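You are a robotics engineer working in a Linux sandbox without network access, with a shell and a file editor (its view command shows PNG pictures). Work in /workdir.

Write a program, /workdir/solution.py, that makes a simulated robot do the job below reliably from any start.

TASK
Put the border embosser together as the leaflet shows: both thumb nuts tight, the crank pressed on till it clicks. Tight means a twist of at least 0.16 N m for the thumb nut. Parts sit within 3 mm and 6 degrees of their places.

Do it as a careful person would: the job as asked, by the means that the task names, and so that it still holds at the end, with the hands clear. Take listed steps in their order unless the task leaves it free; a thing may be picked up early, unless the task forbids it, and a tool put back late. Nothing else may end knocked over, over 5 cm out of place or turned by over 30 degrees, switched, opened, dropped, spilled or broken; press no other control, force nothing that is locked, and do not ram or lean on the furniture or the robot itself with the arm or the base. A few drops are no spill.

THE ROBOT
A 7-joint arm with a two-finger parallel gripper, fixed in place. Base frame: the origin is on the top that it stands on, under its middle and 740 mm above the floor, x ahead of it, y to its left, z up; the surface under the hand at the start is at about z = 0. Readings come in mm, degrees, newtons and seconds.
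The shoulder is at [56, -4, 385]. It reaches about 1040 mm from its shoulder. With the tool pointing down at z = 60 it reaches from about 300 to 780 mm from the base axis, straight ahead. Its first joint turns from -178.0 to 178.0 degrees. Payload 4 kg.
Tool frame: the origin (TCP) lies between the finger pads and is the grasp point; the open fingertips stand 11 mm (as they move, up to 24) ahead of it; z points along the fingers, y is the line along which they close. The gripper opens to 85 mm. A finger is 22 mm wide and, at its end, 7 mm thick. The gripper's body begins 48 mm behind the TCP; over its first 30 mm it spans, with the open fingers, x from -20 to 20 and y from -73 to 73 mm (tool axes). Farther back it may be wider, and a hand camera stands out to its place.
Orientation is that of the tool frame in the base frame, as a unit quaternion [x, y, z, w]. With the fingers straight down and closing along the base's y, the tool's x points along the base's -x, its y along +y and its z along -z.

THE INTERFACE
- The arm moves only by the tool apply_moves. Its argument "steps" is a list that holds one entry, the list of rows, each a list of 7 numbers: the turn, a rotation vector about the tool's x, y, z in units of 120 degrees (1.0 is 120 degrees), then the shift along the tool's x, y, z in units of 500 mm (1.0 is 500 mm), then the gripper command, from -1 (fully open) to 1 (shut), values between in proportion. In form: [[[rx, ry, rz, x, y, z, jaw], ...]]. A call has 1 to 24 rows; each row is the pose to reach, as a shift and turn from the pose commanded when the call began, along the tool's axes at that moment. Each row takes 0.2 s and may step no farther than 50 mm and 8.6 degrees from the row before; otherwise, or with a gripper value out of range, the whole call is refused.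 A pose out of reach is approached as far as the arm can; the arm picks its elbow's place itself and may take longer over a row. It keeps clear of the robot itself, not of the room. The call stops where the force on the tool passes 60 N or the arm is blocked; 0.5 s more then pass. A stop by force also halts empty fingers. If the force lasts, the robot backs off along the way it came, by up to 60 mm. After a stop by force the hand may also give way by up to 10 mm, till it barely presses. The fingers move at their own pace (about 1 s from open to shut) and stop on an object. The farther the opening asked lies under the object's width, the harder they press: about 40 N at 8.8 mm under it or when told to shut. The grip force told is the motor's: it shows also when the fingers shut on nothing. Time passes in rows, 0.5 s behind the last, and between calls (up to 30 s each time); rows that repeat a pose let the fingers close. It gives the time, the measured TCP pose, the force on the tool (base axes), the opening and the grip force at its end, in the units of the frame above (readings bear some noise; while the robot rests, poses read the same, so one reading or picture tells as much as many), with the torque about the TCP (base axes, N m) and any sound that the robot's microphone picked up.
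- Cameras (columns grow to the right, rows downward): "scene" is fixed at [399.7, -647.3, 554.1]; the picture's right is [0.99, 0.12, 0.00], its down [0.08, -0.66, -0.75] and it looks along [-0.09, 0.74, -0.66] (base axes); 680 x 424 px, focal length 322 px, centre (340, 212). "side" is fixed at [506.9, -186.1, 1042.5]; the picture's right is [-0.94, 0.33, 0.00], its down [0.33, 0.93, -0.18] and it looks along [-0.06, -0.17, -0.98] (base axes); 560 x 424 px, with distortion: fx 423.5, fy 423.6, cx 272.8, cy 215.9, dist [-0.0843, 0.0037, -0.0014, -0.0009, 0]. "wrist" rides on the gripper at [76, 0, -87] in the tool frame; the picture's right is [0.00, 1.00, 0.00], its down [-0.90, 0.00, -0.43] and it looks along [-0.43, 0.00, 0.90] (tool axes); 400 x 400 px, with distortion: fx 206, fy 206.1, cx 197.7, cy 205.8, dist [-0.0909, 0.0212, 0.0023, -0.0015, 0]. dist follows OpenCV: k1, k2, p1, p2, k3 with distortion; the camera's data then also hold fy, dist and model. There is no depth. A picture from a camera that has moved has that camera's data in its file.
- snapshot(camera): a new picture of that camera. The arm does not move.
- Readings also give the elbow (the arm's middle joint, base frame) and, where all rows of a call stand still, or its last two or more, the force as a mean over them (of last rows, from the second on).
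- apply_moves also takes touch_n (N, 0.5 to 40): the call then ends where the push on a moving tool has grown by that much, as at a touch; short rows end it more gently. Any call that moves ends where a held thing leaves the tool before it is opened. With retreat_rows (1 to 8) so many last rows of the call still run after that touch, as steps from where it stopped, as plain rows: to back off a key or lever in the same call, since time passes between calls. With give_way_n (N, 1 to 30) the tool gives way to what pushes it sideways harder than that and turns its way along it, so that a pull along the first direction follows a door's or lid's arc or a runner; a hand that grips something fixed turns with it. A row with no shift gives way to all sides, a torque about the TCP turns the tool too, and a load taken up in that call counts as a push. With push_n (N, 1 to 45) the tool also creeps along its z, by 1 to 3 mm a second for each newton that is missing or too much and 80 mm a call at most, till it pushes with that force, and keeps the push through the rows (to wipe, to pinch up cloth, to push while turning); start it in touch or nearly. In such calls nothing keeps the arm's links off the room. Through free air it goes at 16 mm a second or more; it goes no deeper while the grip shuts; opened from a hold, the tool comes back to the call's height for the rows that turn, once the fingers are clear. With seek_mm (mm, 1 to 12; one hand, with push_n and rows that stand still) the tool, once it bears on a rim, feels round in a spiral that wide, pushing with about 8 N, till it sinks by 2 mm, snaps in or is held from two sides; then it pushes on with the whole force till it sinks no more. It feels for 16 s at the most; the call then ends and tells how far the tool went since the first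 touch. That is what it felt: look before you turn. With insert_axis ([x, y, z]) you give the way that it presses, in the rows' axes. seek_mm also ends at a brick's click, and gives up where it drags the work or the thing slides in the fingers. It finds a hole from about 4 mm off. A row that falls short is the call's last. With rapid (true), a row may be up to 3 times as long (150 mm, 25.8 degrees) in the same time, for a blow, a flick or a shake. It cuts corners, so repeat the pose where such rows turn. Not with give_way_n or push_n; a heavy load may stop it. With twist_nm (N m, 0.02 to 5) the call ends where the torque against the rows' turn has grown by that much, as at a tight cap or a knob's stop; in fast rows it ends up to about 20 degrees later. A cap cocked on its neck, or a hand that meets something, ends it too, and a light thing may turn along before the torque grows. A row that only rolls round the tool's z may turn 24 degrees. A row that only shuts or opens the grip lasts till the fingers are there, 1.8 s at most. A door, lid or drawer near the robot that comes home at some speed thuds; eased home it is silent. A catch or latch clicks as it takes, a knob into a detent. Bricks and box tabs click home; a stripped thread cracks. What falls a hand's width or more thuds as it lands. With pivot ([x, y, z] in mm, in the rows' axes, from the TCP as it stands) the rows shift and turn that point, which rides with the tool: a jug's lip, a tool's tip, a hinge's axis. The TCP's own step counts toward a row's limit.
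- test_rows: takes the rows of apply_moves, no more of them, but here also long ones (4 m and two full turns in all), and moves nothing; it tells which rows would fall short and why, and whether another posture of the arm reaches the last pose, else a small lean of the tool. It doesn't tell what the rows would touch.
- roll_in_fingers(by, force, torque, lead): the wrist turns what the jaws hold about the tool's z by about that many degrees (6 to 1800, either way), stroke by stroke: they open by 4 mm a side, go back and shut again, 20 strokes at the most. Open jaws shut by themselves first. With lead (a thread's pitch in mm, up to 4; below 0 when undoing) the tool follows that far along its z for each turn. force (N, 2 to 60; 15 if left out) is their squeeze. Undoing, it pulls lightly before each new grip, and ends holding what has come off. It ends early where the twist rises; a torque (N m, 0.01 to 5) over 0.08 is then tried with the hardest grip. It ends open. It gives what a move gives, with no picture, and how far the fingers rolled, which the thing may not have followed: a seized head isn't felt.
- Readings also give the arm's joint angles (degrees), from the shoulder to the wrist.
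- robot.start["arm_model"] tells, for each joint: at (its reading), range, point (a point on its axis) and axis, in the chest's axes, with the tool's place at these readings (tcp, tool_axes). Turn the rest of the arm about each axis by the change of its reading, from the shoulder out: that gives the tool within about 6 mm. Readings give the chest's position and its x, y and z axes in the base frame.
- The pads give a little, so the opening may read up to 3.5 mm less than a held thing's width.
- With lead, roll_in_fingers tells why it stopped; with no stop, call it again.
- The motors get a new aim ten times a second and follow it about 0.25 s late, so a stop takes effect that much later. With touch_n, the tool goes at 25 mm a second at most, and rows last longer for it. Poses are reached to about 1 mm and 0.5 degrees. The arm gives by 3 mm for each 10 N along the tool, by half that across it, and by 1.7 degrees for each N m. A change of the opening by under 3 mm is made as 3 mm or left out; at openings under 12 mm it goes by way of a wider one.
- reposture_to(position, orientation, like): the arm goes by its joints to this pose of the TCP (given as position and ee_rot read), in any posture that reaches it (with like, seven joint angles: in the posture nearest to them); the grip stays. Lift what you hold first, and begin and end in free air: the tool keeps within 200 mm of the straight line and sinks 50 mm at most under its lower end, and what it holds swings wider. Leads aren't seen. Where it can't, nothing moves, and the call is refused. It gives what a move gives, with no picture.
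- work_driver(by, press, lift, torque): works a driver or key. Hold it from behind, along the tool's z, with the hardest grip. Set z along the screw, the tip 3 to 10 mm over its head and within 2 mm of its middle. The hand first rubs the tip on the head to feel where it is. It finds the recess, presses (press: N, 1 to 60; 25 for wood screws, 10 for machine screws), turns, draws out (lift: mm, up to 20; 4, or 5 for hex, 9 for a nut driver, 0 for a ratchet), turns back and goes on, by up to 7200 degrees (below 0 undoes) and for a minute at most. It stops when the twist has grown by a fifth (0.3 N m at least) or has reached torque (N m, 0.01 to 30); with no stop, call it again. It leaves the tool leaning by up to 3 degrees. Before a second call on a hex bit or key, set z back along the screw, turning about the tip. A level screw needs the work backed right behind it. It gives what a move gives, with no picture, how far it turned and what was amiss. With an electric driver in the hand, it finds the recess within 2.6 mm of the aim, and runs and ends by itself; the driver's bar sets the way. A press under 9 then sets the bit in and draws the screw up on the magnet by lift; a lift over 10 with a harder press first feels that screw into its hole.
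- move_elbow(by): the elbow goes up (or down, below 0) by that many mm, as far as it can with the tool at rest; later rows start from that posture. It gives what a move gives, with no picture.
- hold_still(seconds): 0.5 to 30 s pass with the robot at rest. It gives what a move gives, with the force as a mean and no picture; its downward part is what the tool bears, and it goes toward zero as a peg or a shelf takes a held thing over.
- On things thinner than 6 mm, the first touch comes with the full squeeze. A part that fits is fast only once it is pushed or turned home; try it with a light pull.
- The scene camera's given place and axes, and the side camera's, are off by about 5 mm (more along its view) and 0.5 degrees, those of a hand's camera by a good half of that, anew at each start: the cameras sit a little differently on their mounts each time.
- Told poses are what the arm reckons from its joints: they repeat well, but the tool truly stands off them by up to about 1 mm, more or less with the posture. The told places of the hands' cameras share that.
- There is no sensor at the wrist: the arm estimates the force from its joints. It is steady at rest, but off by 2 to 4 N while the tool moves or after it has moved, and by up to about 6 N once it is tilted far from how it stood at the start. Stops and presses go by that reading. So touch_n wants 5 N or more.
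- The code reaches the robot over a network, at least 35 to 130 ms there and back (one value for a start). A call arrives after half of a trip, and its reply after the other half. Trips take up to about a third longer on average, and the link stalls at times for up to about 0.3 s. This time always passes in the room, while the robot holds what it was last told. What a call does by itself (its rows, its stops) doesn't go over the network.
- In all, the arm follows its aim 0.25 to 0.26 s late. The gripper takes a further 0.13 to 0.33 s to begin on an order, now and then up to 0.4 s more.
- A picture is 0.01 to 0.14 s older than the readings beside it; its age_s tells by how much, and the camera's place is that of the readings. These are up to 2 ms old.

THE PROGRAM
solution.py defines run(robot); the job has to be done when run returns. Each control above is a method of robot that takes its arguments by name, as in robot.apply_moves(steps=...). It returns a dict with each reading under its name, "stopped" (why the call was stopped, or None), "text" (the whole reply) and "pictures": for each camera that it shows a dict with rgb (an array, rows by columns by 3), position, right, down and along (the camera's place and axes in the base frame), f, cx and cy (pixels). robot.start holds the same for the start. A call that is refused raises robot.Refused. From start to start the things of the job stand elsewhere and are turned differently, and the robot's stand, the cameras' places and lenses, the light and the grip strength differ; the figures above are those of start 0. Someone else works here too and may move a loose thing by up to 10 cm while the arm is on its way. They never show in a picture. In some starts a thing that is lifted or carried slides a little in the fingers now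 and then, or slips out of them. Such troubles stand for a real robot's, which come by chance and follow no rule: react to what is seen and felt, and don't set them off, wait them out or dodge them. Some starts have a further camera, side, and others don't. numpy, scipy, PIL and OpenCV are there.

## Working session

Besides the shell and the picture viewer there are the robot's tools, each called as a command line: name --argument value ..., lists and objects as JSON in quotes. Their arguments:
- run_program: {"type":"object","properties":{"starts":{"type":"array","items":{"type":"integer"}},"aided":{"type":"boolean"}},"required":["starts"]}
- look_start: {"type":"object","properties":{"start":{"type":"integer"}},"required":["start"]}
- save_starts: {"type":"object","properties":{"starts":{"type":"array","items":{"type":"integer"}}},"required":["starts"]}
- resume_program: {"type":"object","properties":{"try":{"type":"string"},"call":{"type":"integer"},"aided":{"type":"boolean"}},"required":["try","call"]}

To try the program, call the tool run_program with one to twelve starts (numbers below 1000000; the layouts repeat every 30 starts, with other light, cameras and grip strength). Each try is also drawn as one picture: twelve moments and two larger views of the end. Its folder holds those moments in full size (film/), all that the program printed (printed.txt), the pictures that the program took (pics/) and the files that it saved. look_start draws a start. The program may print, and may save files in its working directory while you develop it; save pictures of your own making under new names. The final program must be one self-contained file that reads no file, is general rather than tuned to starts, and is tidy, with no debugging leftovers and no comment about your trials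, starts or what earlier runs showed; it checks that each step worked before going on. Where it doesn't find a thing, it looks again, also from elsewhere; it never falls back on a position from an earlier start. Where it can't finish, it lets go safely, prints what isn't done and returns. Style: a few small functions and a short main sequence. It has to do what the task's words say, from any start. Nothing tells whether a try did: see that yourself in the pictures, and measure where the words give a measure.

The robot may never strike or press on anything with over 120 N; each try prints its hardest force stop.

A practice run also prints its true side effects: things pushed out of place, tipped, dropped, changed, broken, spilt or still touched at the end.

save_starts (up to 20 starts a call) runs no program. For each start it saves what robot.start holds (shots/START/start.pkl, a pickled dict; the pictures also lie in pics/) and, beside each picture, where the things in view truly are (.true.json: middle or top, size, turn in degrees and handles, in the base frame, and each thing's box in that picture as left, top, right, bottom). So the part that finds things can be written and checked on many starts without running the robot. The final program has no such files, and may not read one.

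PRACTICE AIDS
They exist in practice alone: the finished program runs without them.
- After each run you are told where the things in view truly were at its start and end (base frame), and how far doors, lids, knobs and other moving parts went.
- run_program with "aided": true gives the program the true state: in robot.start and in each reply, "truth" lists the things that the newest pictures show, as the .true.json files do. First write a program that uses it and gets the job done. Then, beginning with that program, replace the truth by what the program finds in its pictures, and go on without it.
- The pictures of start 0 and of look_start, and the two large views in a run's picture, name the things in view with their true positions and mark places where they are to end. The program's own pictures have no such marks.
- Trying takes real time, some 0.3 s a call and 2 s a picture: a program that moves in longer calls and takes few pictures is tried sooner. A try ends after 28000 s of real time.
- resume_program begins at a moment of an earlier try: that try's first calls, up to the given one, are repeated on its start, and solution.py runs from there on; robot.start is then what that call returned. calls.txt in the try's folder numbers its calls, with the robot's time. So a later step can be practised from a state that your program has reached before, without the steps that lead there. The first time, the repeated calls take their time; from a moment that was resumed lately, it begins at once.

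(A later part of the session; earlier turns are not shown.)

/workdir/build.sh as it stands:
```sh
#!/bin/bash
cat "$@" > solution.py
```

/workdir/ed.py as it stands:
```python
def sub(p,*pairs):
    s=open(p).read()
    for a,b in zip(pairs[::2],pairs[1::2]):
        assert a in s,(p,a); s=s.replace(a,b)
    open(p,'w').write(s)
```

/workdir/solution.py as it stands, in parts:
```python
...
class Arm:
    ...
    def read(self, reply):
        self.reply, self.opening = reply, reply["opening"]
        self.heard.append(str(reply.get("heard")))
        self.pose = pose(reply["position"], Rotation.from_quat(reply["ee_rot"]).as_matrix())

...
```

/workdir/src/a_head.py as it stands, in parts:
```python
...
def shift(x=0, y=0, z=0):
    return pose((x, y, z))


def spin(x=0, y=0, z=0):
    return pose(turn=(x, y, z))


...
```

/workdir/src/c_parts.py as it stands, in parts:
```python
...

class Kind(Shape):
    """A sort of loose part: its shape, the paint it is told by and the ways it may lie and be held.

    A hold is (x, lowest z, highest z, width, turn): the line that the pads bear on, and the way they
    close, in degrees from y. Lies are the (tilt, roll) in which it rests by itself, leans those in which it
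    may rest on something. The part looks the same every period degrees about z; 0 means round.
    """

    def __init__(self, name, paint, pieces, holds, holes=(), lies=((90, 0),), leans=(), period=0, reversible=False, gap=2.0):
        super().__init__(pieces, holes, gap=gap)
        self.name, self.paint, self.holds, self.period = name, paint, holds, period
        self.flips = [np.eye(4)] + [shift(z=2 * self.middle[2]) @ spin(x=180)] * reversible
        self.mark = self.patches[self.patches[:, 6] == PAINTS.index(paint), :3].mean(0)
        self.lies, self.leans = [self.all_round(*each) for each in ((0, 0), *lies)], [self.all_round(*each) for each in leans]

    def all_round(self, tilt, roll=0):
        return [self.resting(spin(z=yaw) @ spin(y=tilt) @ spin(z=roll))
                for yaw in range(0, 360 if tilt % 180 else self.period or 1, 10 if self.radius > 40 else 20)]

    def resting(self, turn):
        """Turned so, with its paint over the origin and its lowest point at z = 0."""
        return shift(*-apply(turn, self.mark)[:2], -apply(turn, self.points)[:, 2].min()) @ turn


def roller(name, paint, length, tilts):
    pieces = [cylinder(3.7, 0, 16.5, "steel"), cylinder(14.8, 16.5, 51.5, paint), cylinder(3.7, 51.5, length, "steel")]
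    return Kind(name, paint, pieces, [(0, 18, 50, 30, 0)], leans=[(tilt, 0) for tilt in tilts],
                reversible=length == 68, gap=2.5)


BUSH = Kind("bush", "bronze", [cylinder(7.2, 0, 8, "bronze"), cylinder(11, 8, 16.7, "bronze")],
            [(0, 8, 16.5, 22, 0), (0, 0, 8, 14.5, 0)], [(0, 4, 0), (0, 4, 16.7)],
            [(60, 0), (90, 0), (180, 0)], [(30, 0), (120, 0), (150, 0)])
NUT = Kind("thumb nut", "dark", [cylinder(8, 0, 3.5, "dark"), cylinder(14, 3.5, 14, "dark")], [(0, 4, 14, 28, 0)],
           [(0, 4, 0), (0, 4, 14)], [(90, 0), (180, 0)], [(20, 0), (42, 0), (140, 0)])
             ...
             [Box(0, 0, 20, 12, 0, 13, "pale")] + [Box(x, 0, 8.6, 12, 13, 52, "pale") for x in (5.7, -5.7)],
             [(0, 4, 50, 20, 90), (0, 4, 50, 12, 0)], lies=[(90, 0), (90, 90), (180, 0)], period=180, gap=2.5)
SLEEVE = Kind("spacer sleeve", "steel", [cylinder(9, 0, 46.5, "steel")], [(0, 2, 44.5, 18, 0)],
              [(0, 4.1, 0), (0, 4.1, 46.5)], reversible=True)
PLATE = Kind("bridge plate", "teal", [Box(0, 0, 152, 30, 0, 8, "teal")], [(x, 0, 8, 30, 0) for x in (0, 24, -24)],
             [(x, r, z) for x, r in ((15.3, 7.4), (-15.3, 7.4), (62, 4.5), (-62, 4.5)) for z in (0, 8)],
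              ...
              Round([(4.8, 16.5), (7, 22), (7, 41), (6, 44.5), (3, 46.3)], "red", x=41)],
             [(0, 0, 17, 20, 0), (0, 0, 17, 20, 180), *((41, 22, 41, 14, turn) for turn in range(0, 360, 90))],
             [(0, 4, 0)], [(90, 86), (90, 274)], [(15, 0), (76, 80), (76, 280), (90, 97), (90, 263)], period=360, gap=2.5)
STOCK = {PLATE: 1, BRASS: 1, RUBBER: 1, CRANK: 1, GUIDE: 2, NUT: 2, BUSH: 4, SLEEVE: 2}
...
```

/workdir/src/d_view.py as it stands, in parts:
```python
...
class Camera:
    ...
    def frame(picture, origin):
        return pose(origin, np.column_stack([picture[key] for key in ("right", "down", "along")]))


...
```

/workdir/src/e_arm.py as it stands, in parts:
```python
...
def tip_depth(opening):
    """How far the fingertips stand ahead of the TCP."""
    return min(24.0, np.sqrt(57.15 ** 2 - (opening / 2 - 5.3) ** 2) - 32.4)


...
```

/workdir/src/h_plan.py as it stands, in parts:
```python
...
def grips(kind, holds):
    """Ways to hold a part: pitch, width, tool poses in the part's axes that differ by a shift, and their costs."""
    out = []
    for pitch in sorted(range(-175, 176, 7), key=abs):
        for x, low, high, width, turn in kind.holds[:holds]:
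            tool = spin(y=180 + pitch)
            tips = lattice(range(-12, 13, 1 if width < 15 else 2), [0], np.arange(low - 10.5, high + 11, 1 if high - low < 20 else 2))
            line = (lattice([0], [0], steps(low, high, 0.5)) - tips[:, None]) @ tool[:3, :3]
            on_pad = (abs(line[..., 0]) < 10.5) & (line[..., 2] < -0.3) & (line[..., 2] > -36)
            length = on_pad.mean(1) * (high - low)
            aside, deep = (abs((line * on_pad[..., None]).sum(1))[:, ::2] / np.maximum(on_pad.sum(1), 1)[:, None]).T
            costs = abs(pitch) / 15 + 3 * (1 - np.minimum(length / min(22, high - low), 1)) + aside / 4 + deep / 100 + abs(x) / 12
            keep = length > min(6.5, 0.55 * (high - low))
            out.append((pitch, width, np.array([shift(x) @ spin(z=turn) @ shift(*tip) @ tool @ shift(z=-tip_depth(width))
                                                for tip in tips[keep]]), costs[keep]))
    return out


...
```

View /workdir/v/a.png

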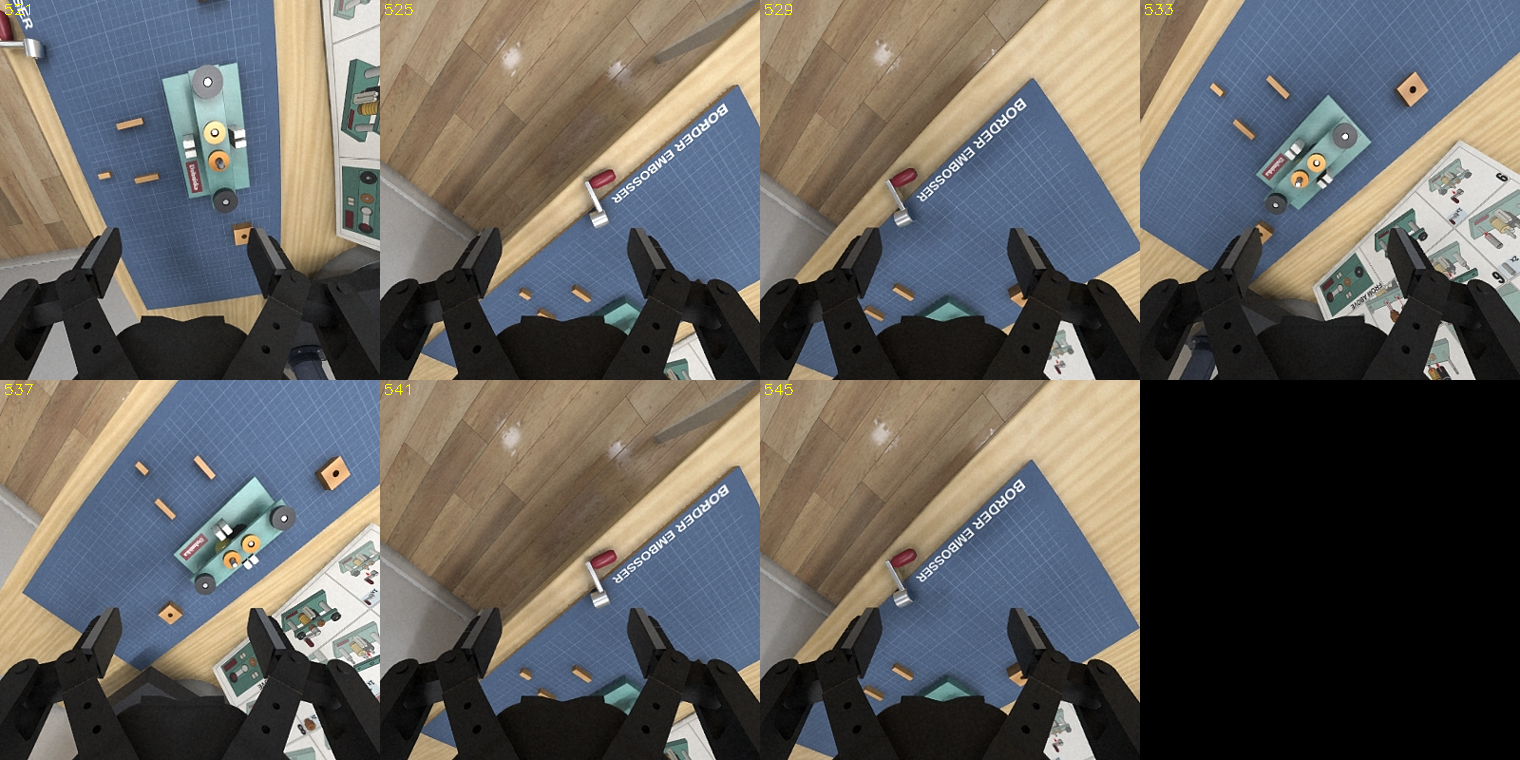

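```bash
cd /workdir && export OMP_NUM_THREADS=1; python3 - <<'E'
from ed import sub
sub('src/c_parts.py',
'''    A hold is (x, lowest z, highest z, width, turn): the line that the pads bear on, and the way they
    close, in degrees from y. Lies are the (tilt, roll) in which it rests by itself, leans those in which it
    may rest on something. The part looks the same every period degrees about z; 0 means round.
''','''    Lies are the (tilt, roll) in which it rests by itself, leans those in which it may rest on something.
    The part looks the same every period degrees about z; 0 means round.
''',
'''class Kind(Shape):''','''# The pads close along the frame's y to this width, and bear on its z axis from low to high.
Hold = collections.namedtuple("Hold", "low high width frame", defaults=(np.eye(4),))


class Kind(Shape):''',
'[(0, 18, 50, 30, 0)]','[Hold(18, 50, 30)]',
'[(0, 8, 16.5, 22, 0), (0, 0, 8, 14.5, 0)]','[Hold(8, 16.5, 22), Hold(0, 8, 14.5)]',
'[(0, 4, 14, 28, 0)]','[Hold(4, 14, 28)]',
'[(0, 4, 50, 20, 90), (0, 4, 50, 12, 0)]','[Hold(4, 50, 20, spin(z=90)), Hold(4, 50, 12)]',
'[(0, 2, 44.5, 18, 0)]','[Hold(2, 44.5, 18)]',
'[(x, 0, 8, 30, 0) for x in (0, 24, -24)]','[Hold(0, 8, 30, shift(x)) for x in (0, 24, -24)]',
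'''             [(0, 0, 17, 20, 0), (0, 0, 17, 20, 180), *((41, 22, 41, 14, turn) for turn in range(0, 360, 90))],
''','''             [*(Hold(0, 17, 20, spin(z=turn)) for turn in (0, 180)),
              *(Hold(22, 41, 14, shift(41) @ spin(z=turn)) for turn in (0, 90, 180, 270)),
              *(Hold(-8, 8, 17.2, shift(z=8.6) @ spin(y=90) @ spin(z=turn)) for turn in (90, 270))],
''')
sub('src/h_plan.py',
'for x, low, high, width, turn in kind.holds[:holds]:','for low, high, width, frame in kind.holds[:holds]:',
'''            costs = abs(pitch) / 15 + 3 * (1 - np.minimum(length / min(22, high - low), 1)) + aside / 4 + deep / 100 + abs(x) / 12
''','''            costs = (abs(pitch) / 15 + 3 * (1 - np.minimum(length / min(22, high - low), 1)) + aside / 4 + deep / 100
                     + abs(frame[0, 3]) / 12)
''',
'''            out.append((pitch, width, np.array([shift(x) @ spin(z=turn) @ shift(*tip) @ tool @ shift(z=-tip_depth(width))
                                                for tip in tips[keep]]), costs[keep]))
''','''            tools = [frame @ shift(*tip) @ tool @ shift(z=-tip_depth(width)) for tip in tips[keep]]
            out.append((pitch, width, np.array(tools), costs[keep]))
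''')
E
(timeout 560 python3 d31.py 0 15 > /tmp/a.txt 2>&1 &); timeout 560 python3 d31.py 15 30 > /tmp/b.txt 2>&1; sleep 15; cat /tmp/a.txt /tmp/b.txt | sed 's/\.  */ /g; s/\[ */[/g'
```

```text
0 [-267 -92 9.] sh [-415 230.]  U48/42 w14 y4z24; D0/0 w20 y0z2; 4s
1 [-7 -214 5.] sh [-415 230.]  L7/7 w14 y-2z34; U34/56 w14 y2z28; D0/0 w20 y0z2; 9s
2 [-117 -208 5.] sh [365 230.]  U62/28 w14 y6z22; D0/0 w20 y0z2; 1s
3 [162 -146 9.] sh [365 280.]  U34/56 w14 y2z28; D0/0 w20 y0z2; 1s
4 [-170 -202 5.] sh [315 280.]  L10/10 w17.2 y-4z9; U41/49 w14 y3z26; D0/0 w20 y0z2; 11s
5 [186 -212 5.] sh [315 280.]  U34/56 w14 y-4z32; D0/0 w20 y0z2; 1s
6 [306 -124 9.] sh [282 288.]  U41/49 w14 y3z26; D0/0 w20 y0z2; 1s
7 [213 -175 9.] sh [315 280.]  U34/56 w14 y2z28; D0/0 w20 y0z2; 1s
8 [-231 -141 9.] sh [365 230.]  L3/3 w17.2 y-2z9; U41/49 w14 y3z26; D0/0 w20 y0z2; 9s
9 [-181 -117 9.] sh [425 170.]  U48/42 w14 y4z24; D0/0 w20 y0z2; 1s
10 [-134 -204 8.] sh [365 230.]  U34/56 w14 y0z30; D0/0 w20 y0z2; 1s
11 [-323 -79 9.] sh [365 280.]  L16/16 w14 y-1z36; U34/56 w14 y2z28; D0/0 w20 y0z2; 9s
12 [-222 -135 9.] sh [365 280.]  U55/35 w14 y5z22; D0/0 w20 y0z2; 1s
13 [240 -201 5.] sh [365 230.]  L10/10 w17.2 y-4z9; U41/49 w14 y3z26; D0/0 w20 y0z2; 15s
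14 [-38 -165 9.] sh [-415 230.]  U27/63 w14 y1z31; D0/0 w20 y0z2; 1s
15 [14 -184 9.] sh [365 230.]  U27/63 w14 y1z29 g4.5; D0/0 w20 y0z2; 5s
16 [-170 -69 9.] sh [282 288.]  U34/56 w14 y2z28; D0/0 w20 y0z2; 1s
17 [-172 -157 9.] sh [365 280.]  L24/24 w17.2 y-4z9; U41/49 w14 y3z26; D0/0 w20 y0z2; 9s
18 [-86 -168 9.] sh [365 230.]  L17/17 w17.2 y-2z9; U41/49 w14 y3z26; D0/0 w20 y0z2; 10s
19 [-226 -201 5.] sh [-233 288.]  U55/35 w14 y5z22; D0/0 w20 y0z2; 1s
20 [265 -120 9.] sh [365 230.]  L10/10 w17.2 y-4z9; U41/49 w14 y3z26; D0/0 w20 y0z2; 10s
21 [-162 -135 9.] sh [365 230.]  L17/17 w17.2 y-2z9; U41/49 w14 y3z26; D0/0 w20 y0z2; 9s
22 [-89 -183 9.] sh [282 288.]  U27/63 w14 y1z31; D0/0 w20 y0z2; 1s
23 [177 -181 9.] sh [282 288.]  U41/49 w14 y3z26; D0/0 w20 y0z2; 1s
24 [72 -181 9.] sh [365 230.]  U55/35 w14 y5z22; D0/0 w20 y0z2; 1s
25 [31 -197 5.] sh [365 230.]  U41/49 w14 y3z26; D0/0 w20 y0z2; 1s
26 [153 -208 5.] sh [365 230.]  U41/49 w14 y3z26; D0/0 w20 y0z2; 1s
27 [-132 -120 9.] sh [-465 -120.]  L10/10 w17.2 y-4z9; U48/42 w14 y4z24; D0/0 w20 y0z2; 9s
28 [-37 -160 9.] sh [315 280.]  U34/56 w14 y2z28; D0/0 w20 y0z2; 1s
29 [263 -154 9.] sh [315 280.]  U27/63 w14 y1z29 g4.5; D0/0 w20 y0z2; 1s
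```

```bash
cd /workdir && ./build.sh src/[a-w]_*.py hooks.py && python3 -c "import ast;ast.parse(open('solution.py').read())" && cp -r src old/src_031 && python3 -m pyflakes solution.py 2>/dev/null | head
```

```text
(no output)
```

run_program --starts '[121,127,144,145,146,148,149,154,133,137,147,128]' --aided true

```text
start 121: the program ran to its end; ended at 1335 s after 645 calls; force stops 0; side effects: none; picture: runs/031_start121/film.png
truly, at the start (base frame, mm): bronze bush middle [200.0, -320.0, 16.0], turned -86.0 degrees; bronze bush middle [647.0, -428.0, 16.0], turned 47.0 degrees; bronze bush middle [367.0, -330.0, 16.0], turned 30.0 degrees; bronze bush middle [573.0, -393.0, 16.0], turned -11.0 degrees; brass pattern roller middle [576.0, -152.0, 51.0], turned 107.0 degrees; rubber roller middle [659.0, -163.0, 42.0], turned 90.0 degrees; strip guide middle [220.0, -190.0, 34.0], turned -20.0 degrees; spacer sleeve middle [225.0, -270.0, 31.0], turned 0.0 degrees; strip guide middle [730.0, -190.0, 34.0], turned 20.0 degrees; spacer sleeve middle [725.0, -270.0, 31.0], turned 0.0 degrees; bridge plate middle [475.0, -332.0, 22.0], turned 0.0 degrees; thumb nut middle [163.0, -170.0, 15.0], turned -7.0 degrees; thumb nut middle [793.0, -262.0, 15.0], turned -95.0 degrees; hand crank middle [468.0, -444.0, 13.0], turned -9.0 degrees; embosser base middle [475.0, -230.0, 50.0], turned 0.0 degrees; border embosser board middle [475.0, -280.0, 13.0], turned 0.0 degrees
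truly, at the end (base frame, mm): bronze bush middle [491.0, -231.0, 79.0], turned -55.0 degrees; bronze bush middle [491.0, -230.0, 25.0], turned 48.0 degrees; bronze bush middle [459.0, -230.0, 25.0], turned 46.0 degrees; bronze bush middle [460.0, -230.0, 79.0], turned -11.0 degrees; brass pattern roller middle [491.0, -230.0, 60.0], turned 107.0 degrees; rubber roller middle [460.0, -230.0, 51.0], turned 76.0 degrees; strip guide middle [475.0, -201.0, 42.0], turned -180.0 degrees; spacer sleeve middle [413.0, -230.0, 47.0], turned 30.0 degrees; strip guide middle [475.0, -259.0, 42.0], turned 0.0 degrees; spacer sleeve middle [538.0, -230.0, 47.0], turned -15.0 degrees; bridge plate middle [475.0, -230.0, 74.0], turned 0.0 degrees; thumb nut middle [413.0, -230.0, 85.0], turned -107.0 degrees; thumb nut middle [537.0, -230.0, 85.0], turned 117.0 degrees; hand crank middle [510.0, -231.0, 113.0], turned -1.0 degrees; embosser base middle [475.0, -230.0, 50.0], turned 0.0 degrees; border embosser board middle [475.0, -280.0, 13.0], turned 0.0 degrees

start 127: the program ran to its end; ended at 1380 s after 704 calls; force stops 0; side effects: none; picture: runs/031_start127/film.png
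truly, at the start (base frame, mm): bronze bush middle [669.0, 206.0, 16.0], turned -4.0 degrees; bronze bush middle [268.0, 369.0, 16.0], turned -9.0 degrees; bronze bush middle [721.0, 294.0, 16.0], turned 26.0 degrees; bronze bush middle [40.0, 376.0, 16.0], turned 160.0 degrees; brass pattern roller middle [573.0, 223.0, 51.0], turned -170.0 degrees; rubber roller middle [488.0, 221.0, 42.0], turned 13.0 degrees; strip guide middle [630.0, 240.0, 34.0], turned 160.0 degrees; spacer sleeve middle [625.0, 320.0, 31.0], turned -180.0 degrees; strip guide middle [120.0, 240.0, 34.0], turned -160.0 degrees; spacer sleeve middle [125.0, 320.0, 31.0], turned 180.0 degrees; bridge plate middle [375.0, 382.0, 22.0], turned -180.0 degrees; thumb nut middle [412.0, 479.0, 15.0], turned -158.0 degrees; thumb nut middle [57.0, 320.0, 15.0], turned 161.0 degrees; hand crank middle [162.0, 455.0, 17.0], turned -55.0 degrees; border embosser leaflet middle [428.0, 9.0, 133.0], turned -166.0 degrees; embosser base middle [375.0, 280.0, 50.0], turned -180.0 degrees
truly, at the end (base frame, mm): bronze bush middle [360.0, 280.0, 25.0], turned 26.0 degrees; bronze bush middle [391.0, 280.0, 25.0], turned -9.0 degrees; bronze bush middle [391.0, 281.0, 79.0], turned 41.0 degrees; bronze bush middle [360.0, 281.0, 79.0], turned 99.0 degrees; brass pattern roller middle [360.0, 281.0, 60.0], turned -171.0 degrees; rubber roller middle [391.0, 280.0, 51.0], turned 27.0 degrees; strip guide middle [375.0, 309.0, 42.0], turned 179.0 degrees; spacer sleeve middle [313.0, 281.0, 47.0], turned -165.0 degrees; strip guide middle [375.0, 252.0, 42.0], turned 0.0 degrees; spacer sleeve middle [437.0, 280.0, 47.0], turned 135.0 degrees; bridge plate middle [375.0, 281.0, 74.0], turned 180.0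 degrees; thumb nut middle [437.0, 280.0, 85.0], turned 41.0 degrees; thumb nut middle [313.0, 280.0, 85.0], turned -1.0 degrees; hand crank middle [341.0, 281.0, 113.0], turned 180.0 degrees; embosser base middle [375.0, 280.0, 50.0], turned 180.0 degrees; border embosser board middle [375.0, 330.0, 13.0], turned 180.0 degrees

start 144: the program ran to its end; ended at 1394 s after 727 calls; force stops 0; side effects: none; picture: runs/031_start144/film.png
truly, at the start (base frame, mm): bronze bush middle [753.0, 326.0, 16.0], turned 34.0 degrees; bronze bush middle [129.0, 231.0, 16.0], turned -128.0 degrees; bronze bush middle [688.0, 364.0, 16.0], turned -43.0 degrees; bronze bush middle [128.0, 368.0, 16.0], turned -77.0 degrees; brass pattern roller middle [432.0, 154.0, 51.0], turned -91.0 degrees; rubber roller middle [293.0, 214.0, 42.0], turned 144.0 degrees; strip guide middle [680.0, 190.0, 34.0], turned 160.0 degrees; spacer sleeve middle [675.0, 270.0, 31.0], turned -180.0 degrees; strip guide middle [170.0, 190.0, 34.0], turned -160.0 degrees; spacer sleeve middle [175.0, 270.0, 31.0], turned -180.0 degrees; bridge plate middle [425.0, 332.0, 22.0], turned -180.0 degrees; thumb nut middle [634.0, 417.0, 15.0], turned 65.0 degrees; thumb nut middle [267.0, 402.0, 15.0], turned -166.0 degrees; hand crank middle [353.0, 411.0, 17.0], turned -59.0 degrees; border embosser leaflet middle [462.0, -29.0, 133.0], turned -177.0 degrees; embosser base middle [425.0, 230.0, 50.0], turned -180.0 degrees
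truly, at the end (base frame, mm): bronze bush middle [410.0, 230.0, 25.0], turned 19.0 degrees; bronze bush middle [441.0, 231.0, 79.0], turned -157.0 degrees; bronze bush middle [441.0, 230.0, 25.0], turned -43.0 degrees; bronze bush middle [410.0, 231.0, 79.0], turned -125.0 degrees; brass pattern roller middle [410.0, 231.0, 60.0], turned -90.0 degrees; rubber roller middle [441.0, 230.0, 51.0], turned 129.0 degrees; strip guide middle [425.0, 201.0, 42.0], turned -180.0 degrees; spacer sleeve middle [487.0, 230.0, 47.0], turned -180.0 degrees; strip guide middle [425.0, 259.0, 42.0], turned 0.0 degrees; spacer sleeve middle [363.0, 230.0, 47.0], turned 150.0 degrees; bridge plate middle [425.0, 231.0, 74.0], turned -180.0 degrees; thumb nut middle [487.0, 230.0, 85.0], turned -67.0 degrees; thumb nut middle [363.0, 230.0, 85.0], turned 31.0 degrees; hand crank middle [391.0, 231.0, 113.0], turned 178.0 degrees; embosser base middle [425.0, 230.0, 50.0], turned -180.0 degrees; border embosser board middle [425.0, 280.0, 13.0], turned 180.0 degrees

start 145: the program ran to its end; ended at 1304 s after 656 calls; force stops 0; side effects: none; picture: runs/031_start145/film.png
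truly, at the start (base frame, mm): bronze bush middle [485.0, 374.0, 16.0], turned -76.0 degrees; bronze bush middle [289.0, 341.0, 16.0], turned -168.0 degrees; bronze bush middle [757.0, 200.0, 16.0], turned 47.0 degrees; bronze bush middle [182.0, 414.0, 16.0], turned 148.0 degrees; brass pattern roller middle [434.0, 150.0, 51.0], turned -54.0 degrees; rubber roller middle [381.0, 145.0, 42.0], turned -94.0 degrees; strip guide middle [680.0, 190.0, 34.0], turned 160.0 degrees; spacer sleeve middle [675.0, 270.0, 31.0], turned -180.0 degrees; strip guide middle [170.0, 190.0, 34.0], turned -160.0 degrees; spacer sleeve middle [175.0, 270.0, 31.0], turned -180.0 degrees; bridge plate middle [425.0, 332.0, 22.0], turned -180.0 degrees; thumb nut middle [630.0, 422.0, 15.0], turned 96.0 degrees; thumb nut middle [269.0, 440.0, 9.0], turned 52.0 degrees; hand crank middle [394.0, 427.0, 13.0], turned -7.0 degrees; border embosser board middle [425.0, 280.0, 13.0], turned -180.0 degrees; embosser base middle [425.0, 230.0, 50.0], turned -180.0 degrees
truly, at the end (base frame, mm): bronze bush middle [410.0, 231.0, 25.0], turned -120.0 degrees; bronze bush middle [410.0, 231.0, 79.0], turned 160.0 degrees; bronze bush middle [441.0, 231.0, 79.0], turned 62.0 degrees; bronze bush middle [440.0, 231.0, 25.0], turned 103.0 degrees; brass pattern roller middle [410.0, 231.0, 60.0], turned -54.0 degrees; rubber roller middle [441.0, 231.0, 51.0], turned -95.0 degrees; strip guide middle [425.0, 202.0, 42.0], turned -180.0 degrees; spacer sleeve middle [487.0, 231.0, 47.0], turned 179.0 degrees; strip guide middle [425.0, 260.0, 42.0], turned 0.0 degrees; spacer sleeve middle [363.0, 230.0, 47.0], turned 149.0 degrees; bridge plate middle [425.0, 231.0, 74.0], turned 180.0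 degrees; thumb nut middle [487.0, 230.0, 85.0], turned -29.0 degrees; thumb nut middle [363.0, 231.0, 85.0], turned -151.0 degrees; hand crank middle [391.0, 231.0, 113.0], turned 180.0 degrees; embosser base middle [425.0, 230.0, 50.0], turned 180.0 degrees; border embosser board middle [425.0, 280.0, 13.0], turned 180.0 degrees

start 146: the program ran to its end; ended at 1714 s after 1013 calls; force stops 0; side effects: none; picture: runs/031_start146/film.png
truly, at the start (base frame, mm): bronze bush middle [737.0, 151.0, 16.0], turned 43.0 degrees; bronze bush middle [163.0, 424.0, 16.0], turned -11.0 degrees; bronze bush middle [710.0, 418.0, 16.0], turned -124.0 degrees; bronze bush middle [355.0, 422.0, 16.0], turned 66.0 degrees; brass pattern roller middle [549.0, 180.0, 51.0], turned 143.0 degrees; rubber roller middle [269.0, 158.0, 42.0], turned 162.0 degrees; strip guide middle [680.0, 190.0, 34.0], turned 160.0 degrees; spacer sleeve middle [675.0, 270.0, 31.0], turned 180.0 degrees; strip guide middle [170.0, 190.0, 34.0], turned -160.0 degrees; spacer sleeve middle [175.0, 270.0, 31.0], turned 180.0 degrees; bridge plate middle [425.0, 332.0, 22.0], turned 180.0 degrees; thumb nut middle [610.0, 383.0, 15.0], turned -92.0 degrees; thumb nut middle [225.0, 387.0, 15.0], turned 38.0 degrees; hand crank middle [272.0, 438.0, 13.0], turned -22.0 degrees
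truly, at the end (base frame, mm): bronze bush middle [410.0, 230.0, 25.0], turned 59.0 degrees; bronze bush middle [441.0, 231.0, 25.0], turned -55.0 degrees; bronze bush middle [410.0, 231.0, 79.0], turned -160.0 degrees; bronze bush middle [441.0, 231.0, 79.0], turned 43.0 degrees; brass pattern roller middle [410.0, 231.0, 60.0], turned 144.0 degrees; rubber roller middle [441.0, 231.0, 51.0], turned 85.0 degrees; strip guide middle [425.0, 201.0, 42.0], turned -179.0 degrees; spacer sleeve middle [487.0, 230.0, 47.0], turned 180.0 degrees; strip guide middle [425.0, 260.0, 42.0], turned 0.0 degrees; spacer sleeve middle [363.0, 231.0, 47.0], turned 147.0 degrees; bridge plate middle [425.0, 231.0, 74.0], turned -180.0 degrees; thumb nut middle [363.0, 230.0, 85.0], turned 134.0 degrees; thumb nut middle [487.0, 230.0, 85.0], turned -120.0 degrees; hand crank middle [391.0, 230.0, 113.0], turned -178.0 degrees; embosser base middle [425.0, 230.0, 50.0], turned 180.0 degrees; border embosser board middle [425.0, 280.0, 13.0], turned 180.0 degrees

start 148: the program ran to its end; ended at 1398 s after 735 calls; force stops 0; side effects: none; picture: runs/031_start148/film.png
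truly, at the start (base frame, mm): bronze bush middle [762.0, 282.0, 8.0], turned -173.0 degrees; bronze bush middle [110.0, 282.0, 16.0], turned -126.0 degrees; bronze bush middle [504.0, 477.0, 16.0], turned -93.0 degrees; bronze bush middle [155.0, 385.0, 16.0], turned 147.0 degrees; brass pattern roller middle [500.0, 229.0, 51.0], turned 142.0 degrees; rubber roller middle [249.0, 189.0, 42.0], turned 36.0 degrees; strip guide middle [630.0, 240.0, 34.0], turned 160.0 degrees; spacer sleeve middle [625.0, 320.0, 31.0], turned 180.0 degrees; strip guide middle [120.0, 240.0, 34.0], turned -160.0 degrees; spacer sleeve middle [125.0, 320.0, 31.0], turned 180.0 degrees; bridge plate middle [375.0, 382.0, 22.0], turned 180.0 degrees; thumb nut middle [672.0, 293.0, 15.0], turned -36.0 degrees; thumb nut middle [229.0, 427.0, 15.0], turned -7.0 degrees; hand crank middle [412.0, 440.0, 17.0], turned -176.0 degrees; border embosser leaflet middle [430.0, 10.0, 133.0], turned -169.0 degrees; embosser base middle [375.0, 280.0, 50.0], turned 180.0 degrees
truly, at the end (base frame, mm): bronze bush middle [361.0, 281.0, 79.0], turned -142.0 degrees; bronze bush middle [360.0, 280.0, 25.0], turned -171.0 degrees; bronze bush middle [391.0, 280.0, 25.0], turned -93.0 degrees; bronze bush middle [391.0, 281.0, 79.0], turned 117.0 degrees; brass pattern roller middle [361.0, 281.0, 60.0], turned 141.0 degrees; rubber roller middle [391.0, 281.0, 51.0], turned 35.0 degrees; strip guide middle [375.0, 251.0, 42.0], turned -180.0 degrees; spacer sleeve middle [313.0, 280.0, 47.0], turned -165.0 degrees; strip guide middle [375.0, 309.0, 42.0], turned 180.0 degrees; spacer sleeve middle [438.0, 280.0, 47.0], turned 135.0 degrees; bridge plate middle [376.0, 280.0, 74.0], turned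 -180.0 degrees; thumb nut middle [313.0, 280.0, 85.0], turned -151.0 degrees; thumb nut middle [437.0, 280.0, 85.0], turned 176.0 degrees; hand crank middle [341.0, 281.0, 113.0], turned 179.0 degrees; embosser base middle [375.0, 280.0, 50.0], turned 180.0 degrees; border embosser board middle [375.0, 330.0, 13.0], turned 180.0 degrees

start 149: the program ran to its end; ended at 1779 s after 973 calls; force stops 0; side effects: none; picture: runs/031_start149/film.png
truly, at the start (base frame, mm): bronze bush middle [617.0, 494.0, 10.0], turned 165.0 degrees; bronze bush middle [201.0, 428.0, 16.0], turned 180.0 degrees; bronze bush middle [527.0, 317.0, 16.0], turned 13.0 degrees; bronze bush middle [422.0, 488.0, 9.0], turned -32.0 degrees; brass pattern roller middle [491.0, 199.0, 51.0], turned -167.0 degrees; rubber roller middle [306.0, 204.0, 42.0], turned -82.0 degrees; strip guide middle [630.0, 240.0, 34.0], turned 160.0 degrees; spacer sleeve middle [625.0, 320.0, 31.0], turned 180.0 degrees; strip guide middle [120.0, 240.0, 34.0], turned -160.0 degrees; spacer sleeve middle [125.0, 320.0, 31.0], turned 180.0 degrees; bridge plate middle [375.0, 382.0, 22.0], turned 180.0 degrees; thumb nut middle [512.0, 444.0, 15.0], turned 20.0 degrees; thumb nut middle [464.0, 428.0, 15.0], turned -91.0 degrees; hand crank middle [112.0, 434.0, 17.0], turned -51.0 degrees; border embosser board middle [375.0, 330.0, 13.0], turned 180.0 degrees; embosser base middle [375.0, 280.0, 50.0], turned 180.0 degrees
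truly, at the end (base frame, mm): bronze bush middle [360.0, 281.0, 79.0], turned 61.0 degrees; bronze bush middle [390.0, 281.0, 25.0], turned 151.0 degrees; bronze bush middle [360.0, 281.0, 25.0], turned 14.0 degrees; bronze bush middle [390.0, 281.0, 79.0], turned -46.0 degrees; brass pattern roller middle [360.0, 281.0, 60.0], turned -167.0 degrees; rubber roller middle [390.0, 281.0, 51.0], turned -82.0 degrees; strip guide middle [375.0, 310.0, 42.0], turned -180.0 degrees; spacer sleeve middle [437.0, 280.0, 47.0], turned 180.0 degrees; strip guide middle [375.0, 252.0, 42.0], turned 0.0 degrees; spacer sleeve middle [313.0, 280.0, 47.0], turned 150.0 degrees; bridge plate middle [375.0, 281.0, 74.0], turned 180.0 degrees; thumb nut middle [437.0, 280.0, 85.0], turned -125.0 degrees; thumb nut middle [313.0, 280.0, 85.0], turned 130.0 degrees; hand crank middle [341.0, 281.0, 113.0], turned 179.0 degrees; embosser base middle [375.0, 280.0, 50.0], turned 180.0 degrees; border embosser board middle [375.0, 330.0, 13.0], turned 180.0 degrees

start 154: the program ran to its end; ended at 1474 s after 812 calls; force stops 0; side effects: none; picture: runs/031_start154/film.png
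truly, at the start (base frame, mm): bronze bush middle [708.0, 214.0, 16.0], turned 161.0 degrees; bronze bush middle [77.0, 418.0, 16.0], turned 75.0 degrees; bronze bush middle [675.0, 266.0, 16.0], turned -177.0 degrees; bronze bush middle [376.0, 488.0, 9.0], turned 43.0 degrees; brass pattern roller middle [466.0, 191.0, 51.0], turned -51.0 degrees; rubber roller middle [250.0, 186.0, 42.0], turned 125.0 degrees; strip guide middle [630.0, 240.0, 34.0], turned 160.0 degrees; spacer sleeve middle [625.0, 320.0, 31.0], turned 180.0 degrees; strip guide middle [120.0, 240.0, 34.0], turned -160.0 degrees; spacer sleeve middle [125.0, 320.0, 31.0], turned 180.0 degrees; bridge plate middle [375.0, 382.0, 22.0], turned 180.0 degrees; thumb nut middle [255.0, 309.0, 15.0], turned 12.0 degrees; thumb nut middle [184.0, 475.0, 15.0], turned -109.0 degrees; hand crank middle [545.0, 482.0, 13.0], turned 73.0 degrees; embosser base middle [375.0, 280.0, 50.0], turned 180.0 degrees; border embosser board middle [375.0, 330.0, 13.0], turned 180.0 degrees
truly, at the end (base frame, mm): bronze bush middle [391.0, 281.0, 25.0], turned -170.0 degrees; bronze bush middle [361.0, 281.0, 79.0], turned 14.0 degrees; bronze bush middle [391.0, 280.0, 79.0], turned -161.0 degrees; bronze bush middle [360.0, 280.0, 25.0], turned 14.0 degrees; brass pattern roller middle [361.0, 281.0, 60.0], turned -65.0 degrees; rubber roller middle [391.0, 281.0, 51.0], turned 125.0 degrees; strip guide middle [375.0, 309.0, 42.0], turned 180.0 degrees; spacer sleeve middle [437.0, 280.0, 47.0], turned -180.0 degrees; strip guide middle [376.0, 251.0, 42.0], turned 0.0 degrees; spacer sleeve middle [313.0, 280.0, 47.0], turned 155.0 degrees; bridge plate middle [376.0, 280.0, 74.0], turned -180.0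 degrees; thumb nut middle [437.0, 280.0, 85.0], turned -107.0 degrees; thumb nut middle [313.0, 280.0, 85.0], turned 70.0 degrees; hand crank middle [341.0, 280.0, 113.0], turned -178.0 degrees; embosser base middle [375.0, 280.0, 50.0], turned -180.0 degrees; border embosser board middle [375.0, 330.0, 13.0], turned 180.0 degrees

start 133: the program ran to its end; ended at 1485 s after 777 calls; force stops 0; side effects: none; picture: runs/031_start133/film.png
truly, at the start (base frame, mm): bronze bush middle [431.0, 377.0, 16.0], turned 46.0 degrees; bronze bush middle [236.0, 366.0, 16.0], turned -14.0 degrees; bronze bush middle [463.0, 446.0, 11.0], turned -179.0 degrees; bronze bush middle [108.0, 317.0, 16.0], turned 127.0 degrees; brass pattern roller middle [481.0, 144.0, 51.0], turned -130.0 degrees; rubber roller middle [274.0, 161.0, 42.0], turned -33.0 degrees; strip guide middle [680.0, 190.0, 34.0], turned 160.0 degrees; spacer sleeve middle [675.0, 270.0, 31.0], turned 180.0 degrees; strip guide middle [170.0, 190.0, 34.0], turned -160.0 degrees; spacer sleeve middle [175.0, 270.0, 31.0], turned -180.0 degrees; bridge plate middle [425.0, 332.0, 22.0], turned -180.0 degrees; thumb nut middle [643.0, 404.0, 15.0], turned -10.0 degrees; thumb nut middle [300.0, 408.0, 15.0], turned -29.0 degrees; hand crank middle [185.0, 431.0, 13.0], turned -43.0 degrees; border embosser leaflet middle [367.0, -12.0, 133.0], turned 176.0 degrees; embosser base middle [425.0, 230.0, 50.0], turned -180.0 degrees
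truly, at the end (base frame, mm): bronze bush middle [410.0, 231.0, 25.0], turned -44.0 degrees; bronze bush middle [441.0, 230.0, 25.0], turned -44.0 degrees; bronze bush middle [410.0, 231.0, 79.0], turned 130.0 degrees; bronze bush middle [441.0, 231.0, 79.0], turned 82.0 degrees; brass pattern roller middle [410.0, 231.0, 60.0], turned -130.0 degrees; rubber roller middle [441.0, 231.0, 51.0], turned -34.0 degrees; strip guide middle [425.0, 202.0, 42.0], turned 180.0 degrees; spacer sleeve middle [487.0, 230.0, 47.0], turned 180.0 degrees; strip guide middle [425.0, 260.0, 42.0], turned 0.0 degrees; spacer sleeve middle [363.0, 230.0, 47.0], turned 149.0 degrees; bridge plate middle [426.0, 231.0, 74.0], turned 180.0 degrees; thumb nut middle [363.0, 230.0, 85.0], turned -162.0 degrees; thumb nut middle [487.0, 230.0, 85.0], turned 170.0 degrees; hand crank middle [391.0, 231.0, 113.0], turned 180.0 degrees; embosser base middle [425.0, 230.0, 50.0], turned 180.0 degrees; border embosser board middle [425.0, 280.0, 13.0], turned 180.0 degrees

start 137: the program ran to its end; ended at 1361 s after 713 calls; force stops 0; side effects: none; picture: runs/031_start137/film.png
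truly, at the start (base frame, mm): bronze bush middle [740.0, 422.0, 16.0], turned -130.0 degrees; bronze bush middle [358.0, 491.0, 10.0], turned -167.0 degrees; bronze bush middle [694.0, 398.0, 16.0], turned 91.0 degrees; bronze bush middle [316.0, 297.0, 16.0], turned -158.0 degrees; brass pattern roller middle [601.0, 184.0, 51.0], turned 60.0 degrees; rubber roller middle [430.0, 200.0, 42.0], turned 124.0 degrees; strip guide middle [680.0, 240.0, 34.0], turned 160.0 degrees; spacer sleeve middle [675.0, 320.0, 31.0], turned 180.0 degrees; strip guide middle [170.0, 240.0, 34.0], turned -160.0 degrees; spacer sleeve middle [175.0, 320.0, 31.0], turned 180.0 degrees; bridge plate middle [425.0, 382.0, 22.0], turned 180.0 degrees; thumb nut middle [710.0, 487.0, 11.0], turned 149.0 degrees; thumb nut middle [269.0, 314.0, 15.0], turned -160.0 degrees; hand crank middle [597.0, 437.0, 17.0], turned 176.0 degrees; embosser base middle [425.0, 280.0, 50.0], turned 180.0 degrees; border embosser board middle [425.0, 330.0, 13.0], turned 180.0 degrees
truly, at the end (base frame, mm): bronze bush middle [410.0, 280.0, 25.0], turned -160.0 degrees; bronze bush middle [410.0, 280.0, 79.0], turned 141.0 degrees; bronze bush middle [440.0, 280.0, 25.0], turned 91.0 degrees; bronze bush middle [441.0, 280.0, 79.0], turned -143.0 degrees; brass pattern roller middle [410.0, 281.0, 60.0], turned 59.0 degrees; rubber roller middle [440.0, 281.0, 51.0], turned 124.0 degrees; strip guide middle [425.0, 251.0, 42.0], turned -179.0 degrees; spacer sleeve middle [487.0, 280.0, 47.0], turned -180.0 degrees; strip guide middle [425.0, 309.0, 42.0], turned -180.0 degrees; spacer sleeve middle [363.0, 280.0, 47.0], turned 150.0 degrees; bridge plate middle [425.0, 280.0, 74.0], turned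 180.0 degrees; thumb nut middle [363.0, 280.0, 85.0], turned -40.0 degrees; thumb nut middle [487.0, 280.0, 85.0], turned 37.0 degrees; hand crank middle [391.0, 281.0, 113.0], turned 180.0 degrees; embosser base middle [425.0, 280.0, 50.0], turned -180.0 degrees; border embosser board middle [425.0, 330.0, 13.0], turned 180.0 degrees

start 147: the program ran to its end; ended at 1319 s after 661 calls; force stops 0; side effects: none; picture: runs/031_start147/film.png
truly, at the start (base frame, mm): bronze bush middle [224.0, 202.0, 16.0], turned 160.0 degrees; bronze bush middle [664.0, 106.0, 16.0], turned 54.0 degrees; bronze bush middle [537.0, -72.0, 16.0], turned 102.0 degrees; bronze bush middle [483.0, -50.0, 16.0], turned 165.0 degrees; brass pattern roller middle [402.0, 203.0, 51.0], turned -29.0 degrees; rubber roller middle [668.0, 212.0, 42.0], turned -25.0 degrees; strip guide middle [270.0, 160.0, 34.0], turned -20.0 degrees; spacer sleeve middle [275.0, 80.0, 31.0], turned 0.0 degrees; strip guide middle [780.0, 160.0, 34.0], turned 20.0 degrees; spacer sleeve middle [775.0, 80.0, 31.0], turned 0.0 degrees; bridge plate middle [525.0, 18.0, 22.0], turned 0.0 degrees; thumb nut middle [605.0, -56.0, 15.0], turned 141.0 degrees; thumb nut middle [768.0, -76.0, 15.0], turned -45.0 degrees; hand crank middle [393.0, 0.0, 17.0], turned -129.0 degrees; border embosser leaflet middle [612.0, 371.0, 133.0], turned -7.0 degrees
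truly, at the end (base frame, mm): bronze bush middle [540.0, 120.0, 25.0], turned 99.0 degrees; bronze bush middle [541.0, 120.0, 79.0], turned 54.0 degrees; bronze bush middle [510.0, 120.0, 25.0], turned 86.0 degrees; bronze bush middle [510.0, 120.0, 79.0], turned -180.0 degrees; brass pattern roller middle [541.0, 120.0, 60.0], turned -59.0 degrees; rubber roller middle [510.0, 120.0, 51.0], turned -26.0 degrees; strip guide middle [525.0, 149.0, 42.0], turned -1.0 degrees; spacer sleeve middle [587.0, 119.0, 47.0], turned -3.0 degrees; strip guide middle [525.0, 91.0, 42.0], turned -1.0 degrees; spacer sleeve middle [463.0, 120.0, 47.0], turned 11.0 degrees; bridge plate middle [525.0, 120.0, 74.0], turned 0.0 degrees; thumb nut middle [587.0, 120.0, 85.0], turned 19.0 degrees; thumb nut middle [463.0, 120.0, 85.0], turned -163.0 degrees; hand crank middle [560.0, 120.0, 113.0], turned -1.0 degrees; embosser base middle [525.0, 120.0, 50.0], turned 0.0 degrees; border embosser board middle [525.0, 70.0, 13.0], turned 0.0 degrees

start 128: the program ran to its end; ended at 1686 s after 957 calls; force stops 0; side effects: none; picture: runs/031_start128/film.png
truly, at the start (base frame, mm): bronze bush middle [719.0, 320.0, 16.0], turned -16.0 degrees; bronze bush middle [523.0, 408.0, 16.0], turned 65.0 degrees; bronze bush middle [654.0, 466.0, 8.0], turned -23.0 degrees; bronze bush middle [159.0, 419.0, 16.0], turned 157.0 degrees; brass pattern roller middle [543.0, 146.0, 51.0], turned -103.0 degrees; rubber roller middle [302.0, 135.0, 42.0], turned 111.0 degrees; strip guide middle [680.0, 190.0, 34.0], turned 160.0 degrees; spacer sleeve middle [675.0, 270.0, 31.0], turned 180.0 degrees; strip guide middle [170.0, 190.0, 34.0], turned -160.0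 degrees; spacer sleeve middle [175.0, 270.0, 31.0], turned 180.0 degrees; bridge plate middle [425.0, 332.0, 22.0], turned 180.0 degrees; thumb nut middle [738.0, 254.0, 15.0], turned -173.0 degrees; thumb nut middle [110.0, 306.0, 15.0], turned 72.0 degrees; hand crank middle [656.0, 371.0, 17.0], turned 67.0 degrees; border embosser leaflet middle [429.0, -42.0, 133.0], turned -177.0 degrees; embosser base middle [425.0, 230.0, 50.0], turned 180.0 degrees
truly, at the end (base frame, mm): bronze bush middle [440.0, 231.0, 25.0], turned -16.0 degrees; bronze bush middle [410.0, 230.0, 25.0], turned 50.0 degrees; bronze bush middle [410.0, 231.0, 79.0], turned 66.0 degrees; bronze bush middle [440.0, 231.0, 79.0], turned 106.0 degrees; brass pattern roller middle [410.0, 231.0, 60.0], turned -104.0 degrees; rubber roller middle [440.0, 231.0, 51.0], turned 111.0 degrees; strip guide middle [425.0, 259.0, 42.0], turned -180.0 degrees; spacer sleeve middle [487.0, 230.0, 47.0], turned 180.0 degrees; strip guide middle [425.0, 202.0, 42.0], turned 0.0 degrees; spacer sleeve middle [363.0, 230.0, 47.0], turned 149.0 degrees; bridge plate middle [425.0, 231.0, 74.0], turned 180.0 degrees; thumb nut middle [363.0, 230.0, 85.0], turned 69.0 degrees; thumb nut middle [487.0, 230.0, 85.0], turned -106.0 degrees; hand crank middle [391.0, 230.0, 113.0], turned -179.0 degrees; embosser base middle [425.0, 230.0, 50.0], turned -180.0 degrees; border embosser board middle [425.0, 280.0, 13.0], turned 180.0 degrees
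```

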